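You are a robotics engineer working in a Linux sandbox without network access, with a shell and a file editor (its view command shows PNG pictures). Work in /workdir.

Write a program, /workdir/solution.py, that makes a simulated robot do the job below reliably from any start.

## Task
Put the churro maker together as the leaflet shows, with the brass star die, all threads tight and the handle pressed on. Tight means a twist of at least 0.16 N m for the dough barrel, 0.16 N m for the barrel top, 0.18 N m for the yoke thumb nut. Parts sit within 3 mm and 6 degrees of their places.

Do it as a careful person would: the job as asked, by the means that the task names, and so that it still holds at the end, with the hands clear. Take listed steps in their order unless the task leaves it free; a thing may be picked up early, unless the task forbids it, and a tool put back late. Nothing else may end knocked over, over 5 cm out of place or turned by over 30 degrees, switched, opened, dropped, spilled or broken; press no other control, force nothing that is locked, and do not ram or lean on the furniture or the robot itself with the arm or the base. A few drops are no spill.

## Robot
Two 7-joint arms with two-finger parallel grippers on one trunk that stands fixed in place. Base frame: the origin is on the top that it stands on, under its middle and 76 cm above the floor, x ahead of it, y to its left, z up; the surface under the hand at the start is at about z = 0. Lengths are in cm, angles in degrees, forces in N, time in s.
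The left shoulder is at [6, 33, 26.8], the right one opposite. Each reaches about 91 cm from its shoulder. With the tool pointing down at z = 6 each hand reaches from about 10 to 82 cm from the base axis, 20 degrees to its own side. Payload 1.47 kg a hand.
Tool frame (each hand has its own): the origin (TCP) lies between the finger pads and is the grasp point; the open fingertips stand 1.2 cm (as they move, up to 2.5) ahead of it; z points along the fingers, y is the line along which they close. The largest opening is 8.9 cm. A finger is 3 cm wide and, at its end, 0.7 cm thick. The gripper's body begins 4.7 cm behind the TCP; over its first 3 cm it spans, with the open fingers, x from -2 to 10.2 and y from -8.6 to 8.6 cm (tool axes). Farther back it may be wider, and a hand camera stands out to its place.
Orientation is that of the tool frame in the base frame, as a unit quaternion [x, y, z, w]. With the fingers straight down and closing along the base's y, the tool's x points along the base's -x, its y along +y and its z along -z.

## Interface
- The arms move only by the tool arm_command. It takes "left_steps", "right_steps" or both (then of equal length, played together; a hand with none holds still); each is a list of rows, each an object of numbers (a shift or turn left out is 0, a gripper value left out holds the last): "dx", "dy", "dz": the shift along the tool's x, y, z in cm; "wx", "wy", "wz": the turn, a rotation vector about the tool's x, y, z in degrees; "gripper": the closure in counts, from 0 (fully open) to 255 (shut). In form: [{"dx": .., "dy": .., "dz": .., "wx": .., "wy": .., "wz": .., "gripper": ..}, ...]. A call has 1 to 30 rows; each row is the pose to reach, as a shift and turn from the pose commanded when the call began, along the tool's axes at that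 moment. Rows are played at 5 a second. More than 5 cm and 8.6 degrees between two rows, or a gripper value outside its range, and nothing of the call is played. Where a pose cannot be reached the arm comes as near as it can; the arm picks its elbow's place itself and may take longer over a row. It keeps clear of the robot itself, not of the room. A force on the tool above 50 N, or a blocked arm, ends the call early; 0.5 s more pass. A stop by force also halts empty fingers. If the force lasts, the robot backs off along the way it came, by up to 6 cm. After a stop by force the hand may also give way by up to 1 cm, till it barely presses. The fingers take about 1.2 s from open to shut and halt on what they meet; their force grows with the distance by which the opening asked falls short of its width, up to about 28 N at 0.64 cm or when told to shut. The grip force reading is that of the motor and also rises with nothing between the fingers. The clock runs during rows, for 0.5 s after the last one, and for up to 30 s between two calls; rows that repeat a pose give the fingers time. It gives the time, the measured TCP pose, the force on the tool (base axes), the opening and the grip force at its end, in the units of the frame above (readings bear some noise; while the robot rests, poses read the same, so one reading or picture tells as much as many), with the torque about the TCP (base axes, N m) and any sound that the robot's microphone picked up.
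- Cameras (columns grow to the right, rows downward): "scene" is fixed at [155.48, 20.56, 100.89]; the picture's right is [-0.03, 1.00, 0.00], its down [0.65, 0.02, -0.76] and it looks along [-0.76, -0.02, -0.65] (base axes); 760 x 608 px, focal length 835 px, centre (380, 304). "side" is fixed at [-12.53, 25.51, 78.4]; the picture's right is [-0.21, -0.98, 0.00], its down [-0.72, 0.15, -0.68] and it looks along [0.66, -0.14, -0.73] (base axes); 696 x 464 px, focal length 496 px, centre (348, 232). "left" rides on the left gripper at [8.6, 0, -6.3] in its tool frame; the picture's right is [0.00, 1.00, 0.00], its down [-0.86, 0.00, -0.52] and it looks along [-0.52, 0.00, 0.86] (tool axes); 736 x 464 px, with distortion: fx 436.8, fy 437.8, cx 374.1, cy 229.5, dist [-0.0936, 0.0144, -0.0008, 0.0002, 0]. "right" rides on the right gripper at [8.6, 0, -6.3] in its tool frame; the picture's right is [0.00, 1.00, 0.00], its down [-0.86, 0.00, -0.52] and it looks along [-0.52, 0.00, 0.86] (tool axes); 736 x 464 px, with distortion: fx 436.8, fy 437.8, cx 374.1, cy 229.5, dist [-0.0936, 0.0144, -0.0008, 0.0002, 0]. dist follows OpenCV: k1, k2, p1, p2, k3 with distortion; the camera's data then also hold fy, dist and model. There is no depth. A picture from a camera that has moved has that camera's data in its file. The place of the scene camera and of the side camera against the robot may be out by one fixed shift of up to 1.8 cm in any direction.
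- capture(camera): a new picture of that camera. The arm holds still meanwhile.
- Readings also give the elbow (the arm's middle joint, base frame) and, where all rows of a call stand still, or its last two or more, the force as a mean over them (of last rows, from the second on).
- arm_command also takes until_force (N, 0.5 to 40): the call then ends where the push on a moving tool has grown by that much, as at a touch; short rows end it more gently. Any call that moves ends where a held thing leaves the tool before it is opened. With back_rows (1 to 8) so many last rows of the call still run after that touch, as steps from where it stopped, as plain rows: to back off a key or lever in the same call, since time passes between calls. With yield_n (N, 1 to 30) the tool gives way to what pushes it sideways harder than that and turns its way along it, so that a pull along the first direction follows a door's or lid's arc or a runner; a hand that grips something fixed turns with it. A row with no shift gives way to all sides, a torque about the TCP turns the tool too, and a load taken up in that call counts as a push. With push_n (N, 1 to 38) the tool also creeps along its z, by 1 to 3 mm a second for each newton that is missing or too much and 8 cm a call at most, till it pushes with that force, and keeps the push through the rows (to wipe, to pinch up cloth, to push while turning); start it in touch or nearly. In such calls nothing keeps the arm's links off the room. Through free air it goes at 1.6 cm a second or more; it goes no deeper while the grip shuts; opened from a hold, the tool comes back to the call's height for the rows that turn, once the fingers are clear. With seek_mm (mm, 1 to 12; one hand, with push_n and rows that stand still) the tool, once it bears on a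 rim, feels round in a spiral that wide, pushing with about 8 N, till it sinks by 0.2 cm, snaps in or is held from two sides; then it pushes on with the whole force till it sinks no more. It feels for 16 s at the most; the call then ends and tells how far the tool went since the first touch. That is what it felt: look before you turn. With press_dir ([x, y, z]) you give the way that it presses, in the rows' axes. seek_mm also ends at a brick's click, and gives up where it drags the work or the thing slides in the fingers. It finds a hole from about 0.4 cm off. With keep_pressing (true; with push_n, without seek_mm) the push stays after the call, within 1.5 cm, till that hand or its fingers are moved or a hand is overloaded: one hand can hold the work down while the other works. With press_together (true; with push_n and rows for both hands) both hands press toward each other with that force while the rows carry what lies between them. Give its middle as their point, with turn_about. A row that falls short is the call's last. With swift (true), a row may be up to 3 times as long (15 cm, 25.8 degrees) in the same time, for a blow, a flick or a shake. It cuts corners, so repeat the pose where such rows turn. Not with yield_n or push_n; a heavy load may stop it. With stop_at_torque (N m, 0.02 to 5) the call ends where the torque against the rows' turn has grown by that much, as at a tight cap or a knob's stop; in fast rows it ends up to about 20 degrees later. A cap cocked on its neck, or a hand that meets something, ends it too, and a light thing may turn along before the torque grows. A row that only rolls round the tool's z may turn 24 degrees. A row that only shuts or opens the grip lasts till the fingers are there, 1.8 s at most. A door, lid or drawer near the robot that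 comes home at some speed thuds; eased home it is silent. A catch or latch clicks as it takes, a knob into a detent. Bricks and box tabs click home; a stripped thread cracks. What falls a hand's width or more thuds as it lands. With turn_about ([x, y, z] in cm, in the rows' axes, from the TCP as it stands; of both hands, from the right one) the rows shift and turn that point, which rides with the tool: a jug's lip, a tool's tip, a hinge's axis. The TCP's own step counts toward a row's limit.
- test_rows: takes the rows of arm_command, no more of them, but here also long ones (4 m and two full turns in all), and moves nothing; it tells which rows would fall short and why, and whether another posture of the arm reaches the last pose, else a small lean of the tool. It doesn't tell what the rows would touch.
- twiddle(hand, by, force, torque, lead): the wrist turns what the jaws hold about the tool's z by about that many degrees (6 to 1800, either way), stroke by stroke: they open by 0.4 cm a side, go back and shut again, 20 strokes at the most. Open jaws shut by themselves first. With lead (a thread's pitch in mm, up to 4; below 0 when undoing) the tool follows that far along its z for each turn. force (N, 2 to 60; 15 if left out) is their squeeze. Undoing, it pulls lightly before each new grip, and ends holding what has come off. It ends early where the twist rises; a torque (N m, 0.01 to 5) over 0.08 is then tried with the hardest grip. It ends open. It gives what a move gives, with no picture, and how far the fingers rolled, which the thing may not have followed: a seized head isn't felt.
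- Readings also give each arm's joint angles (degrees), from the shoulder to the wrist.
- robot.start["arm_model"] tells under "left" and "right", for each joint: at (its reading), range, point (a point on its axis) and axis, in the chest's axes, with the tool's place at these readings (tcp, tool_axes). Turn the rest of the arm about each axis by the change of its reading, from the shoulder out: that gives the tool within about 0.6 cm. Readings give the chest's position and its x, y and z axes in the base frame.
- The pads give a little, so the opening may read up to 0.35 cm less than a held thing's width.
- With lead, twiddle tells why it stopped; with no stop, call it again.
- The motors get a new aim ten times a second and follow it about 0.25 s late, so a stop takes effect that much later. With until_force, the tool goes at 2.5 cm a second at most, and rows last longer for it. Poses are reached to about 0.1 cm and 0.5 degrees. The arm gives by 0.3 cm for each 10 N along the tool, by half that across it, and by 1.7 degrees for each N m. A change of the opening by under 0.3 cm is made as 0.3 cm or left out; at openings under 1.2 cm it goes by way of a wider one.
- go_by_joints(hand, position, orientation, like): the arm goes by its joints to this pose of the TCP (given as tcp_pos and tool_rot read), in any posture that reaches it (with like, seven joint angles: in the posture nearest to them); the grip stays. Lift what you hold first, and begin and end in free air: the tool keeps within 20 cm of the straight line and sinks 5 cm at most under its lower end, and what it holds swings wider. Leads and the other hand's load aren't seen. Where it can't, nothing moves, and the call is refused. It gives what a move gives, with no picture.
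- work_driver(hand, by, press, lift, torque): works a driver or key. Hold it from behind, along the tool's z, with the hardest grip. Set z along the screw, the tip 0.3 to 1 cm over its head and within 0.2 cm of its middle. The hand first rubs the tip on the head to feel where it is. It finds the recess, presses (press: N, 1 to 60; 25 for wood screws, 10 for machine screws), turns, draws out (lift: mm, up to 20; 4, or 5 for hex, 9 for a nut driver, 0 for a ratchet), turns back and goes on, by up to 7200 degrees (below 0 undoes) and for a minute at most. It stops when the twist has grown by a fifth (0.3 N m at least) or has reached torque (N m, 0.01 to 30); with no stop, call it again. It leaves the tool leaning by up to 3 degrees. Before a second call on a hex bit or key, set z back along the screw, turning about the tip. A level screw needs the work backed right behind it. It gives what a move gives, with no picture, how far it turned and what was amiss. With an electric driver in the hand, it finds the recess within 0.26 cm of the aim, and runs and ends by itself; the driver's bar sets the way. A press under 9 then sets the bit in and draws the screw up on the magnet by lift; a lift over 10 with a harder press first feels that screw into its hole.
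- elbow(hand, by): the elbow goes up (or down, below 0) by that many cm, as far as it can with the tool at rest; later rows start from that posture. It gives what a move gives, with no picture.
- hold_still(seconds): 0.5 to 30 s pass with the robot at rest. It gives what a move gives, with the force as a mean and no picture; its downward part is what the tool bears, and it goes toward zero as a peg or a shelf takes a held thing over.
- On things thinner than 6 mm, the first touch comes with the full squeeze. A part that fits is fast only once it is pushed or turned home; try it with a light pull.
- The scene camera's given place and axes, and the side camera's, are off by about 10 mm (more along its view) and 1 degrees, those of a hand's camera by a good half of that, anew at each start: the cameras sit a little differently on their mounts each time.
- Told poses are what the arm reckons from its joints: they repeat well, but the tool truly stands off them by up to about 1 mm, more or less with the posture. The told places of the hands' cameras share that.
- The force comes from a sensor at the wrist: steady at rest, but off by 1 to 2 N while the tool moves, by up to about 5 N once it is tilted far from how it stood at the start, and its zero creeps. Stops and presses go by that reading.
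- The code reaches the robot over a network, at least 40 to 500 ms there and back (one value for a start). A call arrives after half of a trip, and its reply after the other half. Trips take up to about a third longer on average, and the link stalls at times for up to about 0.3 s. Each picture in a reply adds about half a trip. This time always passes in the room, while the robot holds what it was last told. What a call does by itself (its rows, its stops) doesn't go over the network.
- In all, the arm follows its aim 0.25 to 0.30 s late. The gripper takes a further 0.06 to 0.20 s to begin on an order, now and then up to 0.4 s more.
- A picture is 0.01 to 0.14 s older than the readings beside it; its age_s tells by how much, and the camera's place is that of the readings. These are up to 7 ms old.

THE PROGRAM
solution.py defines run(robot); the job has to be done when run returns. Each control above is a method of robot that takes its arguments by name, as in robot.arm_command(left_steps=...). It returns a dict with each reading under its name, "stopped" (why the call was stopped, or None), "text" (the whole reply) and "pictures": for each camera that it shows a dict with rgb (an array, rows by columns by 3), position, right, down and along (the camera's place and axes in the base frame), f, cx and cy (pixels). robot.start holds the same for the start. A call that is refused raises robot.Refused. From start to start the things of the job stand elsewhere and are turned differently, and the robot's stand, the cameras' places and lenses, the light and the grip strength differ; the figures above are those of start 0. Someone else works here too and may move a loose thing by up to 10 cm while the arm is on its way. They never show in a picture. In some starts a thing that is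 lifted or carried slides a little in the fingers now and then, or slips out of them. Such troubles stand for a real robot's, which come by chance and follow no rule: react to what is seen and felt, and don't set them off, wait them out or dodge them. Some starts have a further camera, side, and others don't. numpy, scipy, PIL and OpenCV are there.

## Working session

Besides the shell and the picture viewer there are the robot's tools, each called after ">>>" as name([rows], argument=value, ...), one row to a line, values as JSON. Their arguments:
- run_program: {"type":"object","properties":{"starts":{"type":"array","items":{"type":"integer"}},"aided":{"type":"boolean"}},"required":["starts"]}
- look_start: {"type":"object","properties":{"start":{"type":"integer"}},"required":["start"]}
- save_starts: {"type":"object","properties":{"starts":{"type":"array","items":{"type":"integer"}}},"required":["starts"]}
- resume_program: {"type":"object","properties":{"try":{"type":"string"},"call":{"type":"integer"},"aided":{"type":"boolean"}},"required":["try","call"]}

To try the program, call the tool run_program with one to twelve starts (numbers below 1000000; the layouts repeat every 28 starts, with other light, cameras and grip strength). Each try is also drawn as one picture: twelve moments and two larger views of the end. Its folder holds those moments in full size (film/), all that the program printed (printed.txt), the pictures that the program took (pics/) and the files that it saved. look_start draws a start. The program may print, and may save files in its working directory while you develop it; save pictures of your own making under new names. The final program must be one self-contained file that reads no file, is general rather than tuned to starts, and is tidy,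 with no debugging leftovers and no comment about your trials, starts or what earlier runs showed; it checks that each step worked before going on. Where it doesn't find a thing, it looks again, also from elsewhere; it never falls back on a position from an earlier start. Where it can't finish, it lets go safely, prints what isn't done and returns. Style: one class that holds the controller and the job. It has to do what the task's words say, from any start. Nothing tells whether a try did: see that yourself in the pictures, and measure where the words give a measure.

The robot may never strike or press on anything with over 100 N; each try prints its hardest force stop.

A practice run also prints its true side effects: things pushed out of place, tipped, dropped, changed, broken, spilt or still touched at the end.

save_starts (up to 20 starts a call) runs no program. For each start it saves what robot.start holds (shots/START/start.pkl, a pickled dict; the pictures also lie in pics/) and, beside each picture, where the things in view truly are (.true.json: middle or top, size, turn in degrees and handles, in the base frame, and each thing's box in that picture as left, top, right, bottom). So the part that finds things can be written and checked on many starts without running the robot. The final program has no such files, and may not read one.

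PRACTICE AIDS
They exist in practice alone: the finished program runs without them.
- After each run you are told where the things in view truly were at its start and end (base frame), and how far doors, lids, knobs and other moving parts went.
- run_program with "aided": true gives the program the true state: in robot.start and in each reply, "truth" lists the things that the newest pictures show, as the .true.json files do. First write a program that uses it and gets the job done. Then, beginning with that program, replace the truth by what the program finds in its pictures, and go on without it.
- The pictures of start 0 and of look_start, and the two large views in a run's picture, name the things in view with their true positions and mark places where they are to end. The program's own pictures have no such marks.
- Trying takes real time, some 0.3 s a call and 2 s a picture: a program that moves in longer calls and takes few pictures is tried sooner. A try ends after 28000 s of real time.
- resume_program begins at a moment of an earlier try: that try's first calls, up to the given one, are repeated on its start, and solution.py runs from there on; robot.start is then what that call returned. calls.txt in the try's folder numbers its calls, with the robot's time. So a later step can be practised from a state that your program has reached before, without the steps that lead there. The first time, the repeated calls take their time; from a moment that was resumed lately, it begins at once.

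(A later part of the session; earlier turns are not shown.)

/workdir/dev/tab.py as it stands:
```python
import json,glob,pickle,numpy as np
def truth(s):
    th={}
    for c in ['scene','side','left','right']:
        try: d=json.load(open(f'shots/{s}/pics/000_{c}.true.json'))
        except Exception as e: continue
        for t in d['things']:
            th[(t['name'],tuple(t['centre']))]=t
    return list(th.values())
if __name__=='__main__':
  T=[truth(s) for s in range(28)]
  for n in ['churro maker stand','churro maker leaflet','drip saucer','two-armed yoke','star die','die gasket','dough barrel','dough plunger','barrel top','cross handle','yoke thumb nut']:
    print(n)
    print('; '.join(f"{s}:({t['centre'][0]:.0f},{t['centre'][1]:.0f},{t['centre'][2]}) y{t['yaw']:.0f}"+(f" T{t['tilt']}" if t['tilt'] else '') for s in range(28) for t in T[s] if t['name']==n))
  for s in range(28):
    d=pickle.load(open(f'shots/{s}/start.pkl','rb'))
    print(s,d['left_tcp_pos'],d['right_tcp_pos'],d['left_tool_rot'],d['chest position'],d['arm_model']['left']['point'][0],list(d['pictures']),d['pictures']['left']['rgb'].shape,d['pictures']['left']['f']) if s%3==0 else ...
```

```bash
cd /workdir; ls; wc -l src/*; cat dev/u.py
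```

```text
dev
pics
runs
shots
solution.py
src
start0
v
  213 src/a_geometry.py
  122 src/b_things.py
  183 src/c_robot.py
  243 src/d_vision.py
  114 src/e_find.py
  228 src/f_motion.py
  232 src/g_survey.py
  445 src/h_carry.py
 1780 total
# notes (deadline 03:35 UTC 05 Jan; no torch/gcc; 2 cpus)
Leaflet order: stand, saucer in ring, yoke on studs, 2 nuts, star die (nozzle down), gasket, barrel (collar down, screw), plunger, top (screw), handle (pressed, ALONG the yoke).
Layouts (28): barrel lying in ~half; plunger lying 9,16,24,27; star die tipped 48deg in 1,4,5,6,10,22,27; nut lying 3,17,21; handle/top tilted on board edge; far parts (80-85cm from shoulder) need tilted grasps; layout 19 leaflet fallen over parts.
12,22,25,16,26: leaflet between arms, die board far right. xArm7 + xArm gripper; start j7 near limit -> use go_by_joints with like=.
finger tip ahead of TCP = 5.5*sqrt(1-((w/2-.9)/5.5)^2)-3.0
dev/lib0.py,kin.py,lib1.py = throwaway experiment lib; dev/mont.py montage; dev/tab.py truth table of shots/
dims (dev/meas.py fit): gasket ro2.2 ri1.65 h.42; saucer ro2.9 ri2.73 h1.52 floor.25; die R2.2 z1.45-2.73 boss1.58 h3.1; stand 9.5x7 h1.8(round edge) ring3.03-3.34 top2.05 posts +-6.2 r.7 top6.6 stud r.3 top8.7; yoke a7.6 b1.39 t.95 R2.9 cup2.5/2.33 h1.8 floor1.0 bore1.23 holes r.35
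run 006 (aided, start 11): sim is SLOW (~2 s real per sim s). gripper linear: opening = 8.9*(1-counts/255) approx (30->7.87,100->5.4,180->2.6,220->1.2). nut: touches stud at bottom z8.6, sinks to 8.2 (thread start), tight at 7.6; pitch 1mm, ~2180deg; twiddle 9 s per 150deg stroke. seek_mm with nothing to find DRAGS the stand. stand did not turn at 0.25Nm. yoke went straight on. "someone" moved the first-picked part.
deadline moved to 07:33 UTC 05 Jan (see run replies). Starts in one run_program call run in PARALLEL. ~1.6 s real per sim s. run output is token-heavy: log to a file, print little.
run 007: slips-out are FREQUENT (3 of 7 picks): call stops with 'the held thing left the tool'; things mostly land upright. Must react only (no dodging/triggering). weights: yoke1.4N die1.9 plunger1.2 top.55 nut.5. barrel body dia 4.7, rod dia 1.2, handle 2.2. gasket is soft: opening 4.15 holds it (finger force ~0.6). left: +wz lowers j7. Hitting j7 limit swings the elbow wildly. swift gives no faster roll.
import os,sys; os.chdir('/workdir'); sys.path.insert(0,'/workdir/dev')
os.environ.setdefault('OMP_NUM_THREADS','1'); os.environ.setdefault('OPENBLAS_NUM_THREADS','1')
import glob
_src=''.join(open(f).read() for f in sorted(glob.glob('src/[a-z]_*.py')))
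if not os.path.exists('dev/sol.py') or open('dev/sol.py').read()!=_src: open('dev/sol.py','w').write(_src)
import sol; from sol import *
import pickle,json,time
from tab import truth; from mont import mont
cv2.setNumThreads(1)
np.set_printoptions(precision=2,suppress=True,linewidth=190)
def start(s): return pickle.load(open(f'shots/{s}/start.pkl','rb'))
def bgr(v): return np.ascontiguousarray((v.image[...,::-1]>>8).astype(np.uint8))
def dots(im,uv,c=(0,255,0),r=14):
    for a in uv: cv2.circle(im,(int(a[0]*16),int(a[1]*16)),r,c,-1,cv2.LINE_AA,4)
    return im
def zoom(v,solid,pose,text='',screens=(),W=400,pad=12):
    uv=trace(solid,pose,v,screens).pixels; al=project(v,apply(pose,solid.cloud)).clip(0,v.size)
    c=(al.min(0)+al.max(0))/2; S=W/2/((al.max(0)-al.min(0)).max()/2+pad)
    im=cv2.warpAffine(bgr(v),np.array([[S,0,W/2-S*c[0]],[0,S,W/2-S*c[1]]]),(W,W),flags=cv2.INTER_CUBIC)
    dots(im,(uv-c)*S+W/2); cv2.putText(im,text,(3,16),0,.55,(0,0,0),3); cv2.putText(im,text,(3,16),0,.55,(0,255,255)); return im
TN={'stand':'churro maker stand','leaflet':'churro maker leaflet','plain die':'plain die','drip saucer':'drip saucer','yoke':'two-armed yoke','thumb nut':'yoke thumb nut','star die':'star die','gasket':'die gasket','barrel':'dough barrel','plunger':'dough plunger','barrel top':'barrel top','handle':'cross handle','board':' board'}
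def near_truth(T,name,pose):
    c=apply(pose,KINDS[name].solid.centre); L=[t for t in T if t['name'].endswith(TN[name])]
    if not L: return None,np.full(3,np.nan)
    t=min(L,key=lambda t:norm(c-t['centre'])); return t,c-t['centre']
def records(run):
    L=[]
    for f in sorted(glob.glob(f'runs/{run}/rec*.pkl')): L+=pickle.load(open(f,'rb'))
    return L
def unpack(o): return dict(o,pictures={k:dict(p,rgb=cv2.imdecode(p['rgb'],1)) for k,p in o['pictures'].items()})
def tool_of(o,h):
    T=shift(o[h+'_tcp_pos']); T[:3,:3]=Rotation.from_quat(o[h+'_tool_rot']).as_matrix(); return T
def load(run,mounts=None,only=None):
    mounts={h:np.eye(4) for h in HANDS} if mounts is None else mounts; V=[]; T={}
    for n,(name,k,o) in enumerate(records(run)):
        if isinstance(o,str): continue
        if 'left_tcp_pos' in o: st=o
        for t in o.get('truth') or []: T[(t['name'],tuple(t['centre']))]=t
        if name=='capture' and (only is None or n in only):
            h=k['camera']; p=unpack(o)['pictures'][h]
            v=make_view(p,mounts[h],[(finger_solid(st[h+'_opening']),tool_of(st,h))]) if h in HANDS else make_view(p)
            v.hand=h; v.n=n; v.truth=o.get('truth'); v.state=st; V.append(v)
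    return V,list(T.values()),mounts
def label(im,t): cv2.putText(im,t,(3,22),0,.8,(0,0,0),4); cv2.putText(im,t,(3,22),0,.8,(0,255,0),2); return im
def true_pose(t,name):
    s=KINDS[name].solid
    return shift(np.array(t['centre'])-t['size'][2]/2*Z)@turn(t['yaw']*Z)
def tiles(ims,cols,out='v/a.png'):
    while len(ims)%cols: ims.append(np.zeros_like(ims[0]))
    cv2.imwrite(out,np.vstack([np.hstack(ims[i:i+cols]) for i in range(0,len(ims),cols)]))
def events(run,what=None,upto=10**9,frm=0):
    """(state, views since the previous state) for each traced event; things as Records, solids list"""
    V=[];n=0;E=[]
    for f in sorted(glob.glob(f'runs/{run}/rec*.pkl')):
      for name,k,o in pickle.load(open(f,'rb')):
        if name=='state':
            if (what is None or k['what'] in what) and k['n']>=frm:
                e=Record(**k); e.things=[Record(**dict(t,kind=KINDS[t['kind']])) for t in k['things']]; e.raw=[x for x in V[-8:]]; e.fix=[(HOLDERS[i][0],p) for i,p in k['fixtures']]; e.st=st; E.append(e)
            continue
        n+=k.get('n0',0) if name=='start' else 1
        if n>upto: return E
        if isinstance(o,str): continue
        if 'left_tcp_pos' in o: st={a:b for a,b in o.items() if a!='pictures'}
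        if name=='capture' and k['camera'] in HANDS: V.append((n,k['camera'],o,st))
    return E
def views_of(e,count=3):
    R=[]
    for n,h,o,st in e.raw[-count:]:
        v=make_view(unpack(o)['pictures'][h],e.mounts[h],[(finger_solid(st[h+'_opening']),tool_of(st,h))]); v.n=n; v.truth=o.get('truth'); v.state=st; v.hand=h; R.append(v)
    return R
def screens_of(e,t): return e.fix+[(o.kind.hull,o.pose) for o in e.things if o is not t and not o.lost]
def subject(e):
    V=views_of(e); p=np.mean([(v.fingers[0][1]@shift(11*Z))[:3,3] for v in V],0)
    return min([t for t in e.things if not t.fitted and t.kind.slack is LOOSE],key=lambda t:norm((apply(t.pose,t.kind.solid.centre)-p)[:2])),V
def ev(s,n):
    d=pickle.load(open(f'/tmp/i_{s}_{n}.pkl','rb')); e=Record(**d); e.things=[Record(**dict(t,kind=KINDS[t['kind']])) for t in d['things']]; e.fix=[(HOLDERS[i][0],p) for i,p in d['fixtures']]; return e
def ctl(e,s=0):
    from mock import Mock
    r=Mock(s%28); c=ChurroAssembler(r); c.things=e.things; c.stand=e.things[0]; c.fixtures+=e.fix; c.unseen_height=0.; c.hand=e.hand; c.state=e.st; c.mounts=e.mounts; return c
def last_state(run,upto=10**9):
    S=None
    for f in sorted(glob.glob(f'runs/{run}/rec*.pkl')):
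        for name,k,o in pickle.load(open(f,'rb')):
            if name=='state':
                if k['n']<=upto: S=dict(k,st=st)
            elif not isinstance(o,str) and 'left_tcp_pos' in o: st={a:b for a,b in o.items() if a!='pictures'}
    return S
def cached(run,upto=10**9):
    f=f'/tmp/s_{run}_{upto}.pkl'
    if not os.path.exists(f): pickle.dump(last_state(run,upto),open(f,'wb'))
    d=pickle.load(open(f,'rb')); e=Record(**d); e.things=[Record(**dict(t,kind=KINDS[t['kind']])) for t in d['things']]; e.fix=[(HOLDERS[i][0],p) for i,p in d['fixtures']]
    return ctl(e,int(run.split('start')[1]))
def why(c,t):
    name=t.kind.name; G,C=grasps_of(name); print(name,t.pose[:3,[0,2,3]].T.ravel()); f=lambda:(C+c.grasp_costs(t,t.pose,LIFT)).min()
    for c.hand in HANDS:
        s=f'  {c.hand} {f():.1f}'; al=c.things
        if np.isinf(f()):
            c.things=[t]; s+=f' alone {f():.1f}'
            for o in al*bool(np.isfinite(f())):
                c.things=[x for x in al if x is not o]; v=f(); s+=f' -{o.kind.name} {v:.1f}'*bool(np.isfinite(v))
        c.things=al; print(s)
    c.hand='left'; print('  spots',np.array(c.free_spots(t)).round().tolist())
```

```bash
cd /workdir; cat src/a_geometry.py src/b_things.py
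```

```text
"""Puts the churro maker together as its leaflet shows.

Every thing is modelled as a few tubes and boxes. The same models serve to find the things in the
pictures, to plan grasps and ways that keep clear, and to check each step.
Lengths are in cm and angles in degrees; poses are 4 x 4 matrices in the base frame.
"""
from contextlib import suppress
from copy import copy
from functools import lru_cache
from itertools import product
from types import SimpleNamespace as Record

import cv2
import numpy as np
from numpy.lib.stride_tricks import sliding_window_view
from scipy.optimize import least_squares
from scipy.spatial import Delaunay
from scipy.spatial.transform import Rotation

X, Y, Z = np.eye(3)
FLAT = X + Y
BLUE, RED, BRASS, WHITE, STEEL, ORANGE, WOOD, DARK = range(8)


# ---------------------------------------------------------------- poses and solids

def norm(v):
    return np.linalg.norm(v, axis=-1)


def unit(v):
    return v / (norm(v)[..., None] + 1e-12)


def ramp(value, zero, one):
    return np.clip((value - zero) / (one - zero), 0, 1)


def shift(by):
    pose = np.eye(4)
    pose[:3, 3] = by
    return pose


def turn(vector):
    pose = np.eye(4)
    pose[:3, :3] = cv2.Rodrigues(np.radians(vector, dtype=float))[0]
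    return pose


def turn_of(pose):
    return Rotation.from_matrix(pose[..., :3, :3]).as_rotvec(degrees=True)


def inverse(pose):
    return np.linalg.inv(pose)


def apply(pose, points):
    """Carries points by one pose, or by each of a stack of poses."""
    if pose.ndim == 2:
        return points @ pose[:3, :3].T + pose[:3, 3]
    return points @ pose[:, :3, :3].transpose(0, 2, 1) + pose[:, None, :3, 3]


def angle_between(a, b):
    return np.degrees(np.arccos(np.clip((unit(a) * unit(b)).sum(-1), -1, 1)))


def heading(v):
    return np.degrees(np.arctan2(v[..., 1], v[..., 0]))


def wrap(angle, period=360):
    return (angle + period / 2) % period - period / 2


def tilt_of(pose):
    return angle_between(pose[..., :3, 2], Z)


def turned(pose, vector, point):
    """The pose turned about a point, both given in the base frame."""
    return shift(point) @ turn(vector) @ shift(-point) @ pose


def levelled(pose, point=0 * Z):
    """The pose set upright about one of its own points."""
    return turned(pose, unit(np.cross(pose[:3, 2], Z)) * tilt_of(pose), apply(pose, point))


def disc(middle, radius, step):
    """A grid of points on the table around middle."""
    ticks = np.arange(-(radius // step), radius // step + 1) * step
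    offsets = np.array(list(product(ticks, ticks, [0])))
    return middle * FLAT + offsets[norm(offsets) <= radius]


def tube(inner, outer, bottom, top, colour, x=0.0):
    return x, inner, outer, bottom, top, colour


def box(x, y, z, colour):
    return x[0], y[0], z[0], x[1], y[1], z[1], colour


def distance(solid, points):
    """Signed distance from a solid to points given in its own frame."""
    near = np.full(points.shape[:-1], np.inf)
    for x, inner, outer, bottom, top, _ in solid.tubes:
        radius = np.hypot(points[..., 0] - x, points[..., 1])
        across = np.maximum(radius - outer, inner - radius) if inner else radius - outer
        along = np.maximum(points[..., 2] - top, bottom - points[..., 2])
        outside = np.hypot(np.maximum(across, 0), np.maximum(along, 0))
        near = np.minimum(near, outside + np.minimum(np.maximum(across, along), 0))
    for corners in solid.boxes:
        beyond = np.maximum(corners[:3] - points, points - corners[3:6])
        near = np.minimum(near, norm(np.maximum(beyond, 0)) + np.minimum(beyond.max(-1), 0))
    return near


def cast(solid, eye, rays, skin=0.0):
    """How far each unit ray goes till it meets the solid, shrunk by skin, and the colour there."""
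    rays = np.where(abs(rays) < 1e-9, 1e-9, rays)
    hits = []
    if len(solid.tubes):
        x, inner, outer, bottom, top, _ = solid.tubes.T[:, :, None]
        low, high = (bottom + skin - eye[2]) / rays[:, 2], (top - skin - eye[2]) / rays[:, 2]
        flat = rays[:, 0] ** 2 + rays[:, 1] ** 2
        nearest = -((eye[0] - x) * rays[:, 0] + eye[1] * rays[:, 1]) / flat
        miss = (eye[0] - x) ** 2 + eye[1] ** 2 - flat * nearest ** 2
        wall = np.sqrt(np.maximum((outer - skin) ** 2 - miss, 0) / flat)
        bore = np.sqrt(np.maximum((inner + skin * (inner > 0)) ** 2 - miss, 0) / flat)
        enter = np.maximum(np.minimum(low, high), nearest - wall)
        enter = np.where(abs(enter - nearest) < bore, nearest + bore, enter)
        leave = np.minimum(np.maximum(low, high), nearest + wall)
        hits.append(np.where((enter < leave) & (enter > 0), enter, np.inf))
    if len(solid.boxes):
        low = (solid.boxes[:, :3, None] + skin - eye[:, None]) / rays.T
        high = (solid.boxes[:, 3:6, None] - skin - eye[:, None]) / rays.T
        enter, leave = np.minimum(low, high).max(1), np.maximum(low, high).min(1)
        hits.append(np.where((enter < leave) & (enter > 0), enter, np.inf))
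    hits = np.vstack(hits)
    return hits.min(0), solid.colours[hits.argmin(0)]


def bare_solid(tubes=(), boxes=()):
    tubes, boxes = np.array(tubes, float).reshape(-1, 6), np.array(boxes, float).reshape(-1, 7)
    return Record(tubes=tubes, boxes=boxes, colours=np.r_[tubes[:, 5], boxes[:, 6]].astype(int),
                  centre=np.zeros(3), radius=np.inf)


def make_solid(tubes=(), boxes=(), step=0.3, nudges=()):
    """A solid with points along its edges and round walls; nudges are moves that most of its edges hide."""
    def line(a, b):
        count = max(int(norm(b - a) / step), 1)
        share = (np.arange(count)[:, None] + 0.5) / count
        return np.c_[a + share * (b - a), np.tile(unit(b - a), (count, 1))]

    solid = bare_solid(tubes, boxes)
    edges, walls = [], []
    for x, inner, outer, bottom, top, _ in solid.tubes:
        for radius, z in product([r for r in (inner, outer) if r], (bottom, top)):
            a = np.linspace(0, 2 * np.pi, max(int(2 * np.pi * radius / step), 10), endpoint=False)
            edges.append(np.c_[x + radius * np.cos(a), radius * np.sin(a), z + 0 * a,
                               -np.sin(a), np.cos(a), 0 * a])
        walls += [(x, outer, z) for z in np.arange(bottom + step / 2, top - step / 3, step)]
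    for corners in solid.boxes:
        for a, axis in product(product(*corners[:6].reshape(2, 3).T), range(3)):
            if a[axis] == corners[axis]:
                edges.append(line(np.array(a), np.where(np.arange(3) == axis, corners[3:6], a)))
    edges = np.unique(np.vstack(edges).round(4), axis=0)
    solid.cloud = edges[:, :3]
    # A true edge has material in one or in three of the four quarters around it.
    up = np.where(abs(edges[:, 5:]) > 0.9, X, Z)
    side = np.cross(edges[:, 3:], up)
    filled = sum(distance(solid, edges[:, :3] + 0.02 * (i * up + j * side)) < 0
                 for i, j in product((-1, 1), repeat=2))
    solid.edges = edges[filled % 2 == 1]
    solid.walls = np.array(walls).reshape(-1, 3)
    solid.centre = (solid.cloud.min(0) + solid.cloud.max(0)).round(1) / 2
    solid.radius = norm(solid.cloud - solid.centre).max()
    solid.height = solid.cloud[:, 2].max()
    solid.filling = filling_of(solid, max(0.7, 2 * step))
    solid.nudges = nudges
    return solid


def filling_of(solid, step):
    """Points all through a solid, at most step apart."""
    def ticks(low, high):
        return np.linspace(low, high, int(np.ceil((high - low) / step)) + 1)

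    points = [point for corners in solid.boxes for point in product(*map(ticks, corners[:3], corners[3:6]))]
    for x, inner, outer, bottom, top, _ in solid.tubes:
        for radius, z in product(np.arange(outer, inner, -step), ticks(bottom, top)):
            angles = ticks(0, 2 * np.pi * radius)[1:] / radius
            points += [(x + radius * np.cos(a), radius * np.sin(a), z) for a in angles]
    return np.array(points)


def clearance(centres, radii, obstacles):
    """The least gap, up to 5 cm, between each set of balls (N x M x 3) and the (solid, pose) pairs."""
    gaps = np.full(centres.shape[:2], 5.0)
    radii = np.broadcast_to(radii, gaps.shape)
    for solid, pose in obstacles:
        offset = centres - apply(pose, solid.centre)
        near = np.einsum("nmk,nmk->nm", offset, offset) < (solid.radius + radii + 5) ** 2
        if near.any():
            gap = distance(solid, apply(inverse(pose), centres[near])) - radii[near]
            gaps[near] = np.minimum(gaps[near], gap)
    return gaps.min(1)


# ---------------------------------------------------------------- the things

STUD_X = 6.2
BOARD_TOP = 0.9
FLOORS = (BOARD_TOP, 0.0, 1.6)    # parts lie on a board, on the table or on a board's pedestal
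STAND_FLOORS = (1.9, 7.6)    # its plate and the yoke
LOOSE = [2, 2, 0.7, 12, 12, 20]    # how far a fit may stray: shifts along, then turns about x, y, z
LEVEL = [2, 2, 0.03, 0.1, 0.1, 10]

STAND = make_solid(
    [tube(3.03, 3.34, 1.8, 2.05, BLUE)]
    + [t for x in (-STUD_X, STUD_X) for t in (tube(0, 0.7, 1.8, 6.6, BLUE, x), tube(0, 0.3, 6.6, 8.6, STEEL, x))],
    [box((-9.42, 9.42), (-6.92, 6.92), (0.08, 1.72), BLUE)], step=0.4)
SAUCER = make_solid([tube(0, 2.9, 0, 0.3, WHITE), tube(2.72, 2.9, 0.3, 1.6, WHITE)])
YOKE = make_solid(
    [tube(1.23, 2.9, 0, 1.0, STEEL), tube(2.3, 2.5, 1.0, 1.8, STEEL)]
    + [tube(0, 0.35, -0.03, 1.03, DARK, x) for x in (-STUD_X, STUD_X)],
    [box(x, (-1.4, 1.4), (0, 1.0), STEEL) for x in ((-7.6, -2.4), (2.4, 7.6))],
    nudges=[turn(a * Z) for a in (-7, -3.5, 3.5, 7)])
NUT = make_solid([tube(0.3, 0.68, 0, 1.1, BRASS), tube(0.3, 1.27, 1.1, 2.2, BRASS)], step=0.15)
STAR_DIE, PLAIN_DIE = (
    make_solid([tube(0.5, 0.8, 0, 1.55, colour), tube(0.5, 2.2, 1.55, 2.83, colour),
                tube(0.5, 1.58, 2.83, 3.15, colour)], step=0.25) for colour in (BRASS, WHITE))
GASKET = make_solid([tube(1.65, 2.2, 0, 0.45, RED)], step=0.25)
BARREL = make_solid([tube(2.55, 2.86, 0, 1.6, STEEL), tube(2.0, 2.86, 1.6, 2.3, STEEL),
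                     tube(2.0, 2.33, 2.3, 11, STEEL)])
PLUNGER = make_solid([tube(0, 1.93, 0, 1.45, WHITE), tube(0, 0.58, 1.45, 13.35, STEEL),
                      tube(0, 0.38, 13.35, 14.55, STEEL)], step=0.25)
TOP = make_solid([tube(2.4, 2.8, 0, 1.1, BLUE), tube(0.65, 2.8, 1.1, 1.6, BLUE),
                  tube(0.65, 1.08, 1.6, 2.22, BLUE)], step=0.25)
HANDLE = make_solid(boxes=[box((-5.5, 5.5), (-1.07, 1.07), (0, 1.8), ORANGE),
                           box((-5.5, 5.5), (-0.6, 0.6), (1.0, 2.22), ORANGE)],
                    nudges=[shift(x * X) for x in (-1.2, -0.6, 0.6, 1.2)])
BOARD = make_solid(boxes=[box((-10, 10), (-16.5, 16.5), (0, BOARD_TOP), WOOD)], step=1.0)
LEAFLET = make_solid(boxes=[box((-21, 21), (0, 29.7), (-0.2, 0), WHITE),
                            box((10.3, 19.6), (1.2, 7.7), (0, 0.08), BLUE)], step=1.0)
LEAFLET_AND_PROP = make_solid(boxes=[box((-21.7, 21.7), (low, high), (-depth, 0.8), WHITE)
                                     for low, high, depth in ((-1, 30.5, 2), (2, 24, 7), (5, 16, 15))], step=5)
# The boards' holders: the solid, its place from a board's middle (to any side) and what may cover it.
HOLDERS = [(make_solid([tube(1.2, 1.85, 0, 1.5, WOOD)]), (5, 11), ("star die", "plain die")),
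           (make_solid([tube(2.1, 2.5, 0, 0.5, WOOD)]), (5, 11), ("plunger",)),
           (make_solid([tube(0, 1.8, 0, 0.7, WOOD)]), (5, 1), ("gasket",))]


def rests(*groups):
    """Turns in which a thing may lie: each group is a tilt, a range of headings and their step."""
    return [turn(a * Z) @ turn(tilt) for tilt, span, step in groups for a in range(0, span, step)]


def make_kind(name, solid, colour, spot, size, usual, unusual=(), floors=FLOORS, slack=LOOSE, hull=None):
    """A kind of thing; it shows a patch of the colour, size cm in radius, about the point spot."""
    return Record(name=name, solid=solid, colour=colour, spot=np.array(spot, float), size=size, floors=floors,
                  usual=rests(*usual), unusual=rests(*unusual), slack=slack, hull=hull or solid)


UPRIGHT, UPTURNED, ON_EDGE = (0 * X, 1, 1), (180 * X, 1, 1), (90 * Y, 360, 20)
KINDS = {kind.name: kind for kind in [
    make_kind("stand", STAND, BLUE, 1.7 * Z, 7.0, [(0 * X, 180, 10)], floors=[0.08], slack=LEVEL),
    make_kind("board", BOARD, WOOD, BOARD_TOP * Z, 10.0, [(0 * X, 180, 6)], floors=[0.0], slack=LEVEL),
    make_kind("leaflet", LEAFLET, BLUE, [15, 4.5, 0], 4.0, [(60 * X, 360, 5)], floors=[0.5], slack=LEVEL,
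              hull=LEAFLET_AND_PROP),
    make_kind("gasket", GASKET, RED, 0.4 * Z, 2.6, [UPRIGHT], [(25 * Y, 360, 45)]),
    make_kind("barrel top", TOP, BLUE, 1.5 * Z, 2.8, [UPRIGHT, (15 * Y, 360, 60), UPTURNED], [ON_EDGE]),
    make_kind("drip saucer", SAUCER, WHITE, 0.8 * Z, 2.9, [UPRIGHT], [UPTURNED, (20 * Y, 360, 45), ON_EDGE]),
    make_kind("star die", STAR_DIE, BRASS, 2.4 * Z, 2.2, [UPRIGHT, (48 * Y, 360, 20)], [UPTURNED, ON_EDGE]),
    make_kind("plain die", PLAIN_DIE, WHITE, 2.7 * Z, 2.2, [UPRIGHT], [(48 * Y, 360, 30)]),
    make_kind("handle", HANDLE, ORANGE, 1.8 * Z, 2.0, [(0 * X, 180, 6)],
              [(90 * X, 360, 8), (180 * X, 180, 8), ON_EDGE]),
    make_kind("thumb nut", NUT, BRASS, 1.7 * Z, 1.3, [UPRIGHT, (62 * Y, 360, 30), (90 * Y, 360, 30), UPTURNED]),
    make_kind("plunger", PLUNGER, WHITE, 1.2 * Z, 1.9, [UPRIGHT, (98 * Y, 360, 6)]),
    make_kind("yoke", YOKE, STEEL, 1.0 * Z, 2.9, [(0 * X, 180, 6)], [(180 * X, 180, 6), (75 * X, 360, 10)]),
    make_kind("barrel", BARREL, STEEL, 5.0 * Z, 3.0, [UPRIGHT, (93 * Y, 360, 10)], [UPTURNED]),
]}


def band(width, bottom, top, x=0.0, is_round=True, roll=0, y=0.0, margin=0.2):
    """A place to grip a part: the fingers close across a line, a margin inside their pads' edges.

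    The line stands upright in the part, unless it is rolled about the part's x.
    """
    return Record(width=width, bottom=bottom, top=top, is_round=is_round, margin=margin,
                  pose=shift([x, y, (bottom + top) / 2]) @ turn(roll * X))


BANDS = {
    "drip saucer": [band(5.8, 0, 1.6)],
    "yoke": [band(5.8, 0, 1.0)] + [band(2.8, 0, 1.0, x, False) for x in (-4.7, 4.7)],
    "thumb nut": [band(2.55, 1.1, 2.2)],
    "star die": [band(4.4, 1.55, 2.8)],
    "gasket": [band(0.65, -0.15, 0.45, y=1.88, margin=0)],    # its wall, between the fingertips' corners
    "barrel": [band(4.7, 8, 11), band(4.7, 5, 8)],
    "plunger": [band(1.2, 10.2, 12.8), band(1.2, 6.5, 9.5), band(1.2, 3, 6)],
    "barrel top": [band(5.6, 0, 1.6)],
    "handle": [band(2.2, bottom, bottom + 1.8, x, False, roll)
               for bottom, roll in ((0, 0), (0.2, 90)) for x in (0, -3, 3)],
}


def make_step(name, mate, seat, inside, rim, hover, x=0.0, pitch=0.0, tight=0.0, is_round=True):
    """A step of the leaflet.

    The heights are those of the part's bottom: seat when it is home, rest before it is screwed, inside when
    it has surely gone onto its mate, rim when it has just entered, hover when it is clear even if it slides.
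    """
    return Record(name=name, mate=mate, seat=seat, inside=inside, rim=rim, hover=hover, x=x, pitch=pitch,
                  tight=tight, is_round=is_round, rest=seat + (THREAD_LENGTH if pitch else 0))


THREAD_LENGTH = 0.6
STEPS = [
    make_step("drip saucer", "stand", 1.8, 2.0, 2.0, 3.8),
    make_step("yoke", "stand", 6.6, 7.2, 8.3, 9.9, is_round=False),
    make_step("thumb nut", "stand", 7.6, 8.42, 8.42, 9.7, -STUD_X, pitch=0.1, tight=0.18),
    make_step("thumb nut", "stand", 7.6, 8.42, 8.42, 9.7, STUD_X, pitch=0.1, tight=0.18),
    make_step("star die", "yoke", 6.15, 6.7, 8.0, 9.3),
    make_step("gasket", "star die", 9.05, 9.7, 9.7, 10.7),
    make_step("barrel", "yoke", 7.7, 8.6, 9.0, 12.0, pitch=0.2, tight=0.16),
    make_step("plunger", "barrel", 9.55, 10.5, 18.4, 21.0),
    make_step("barrel top", "plunger", 17.7, 18.55, 23.7, 25.5, pitch=0.2, tight=0.16),
    make_step("handle", "plunger", 23.0, 23.6, 23.7, 25.5, is_round=False),
]
```

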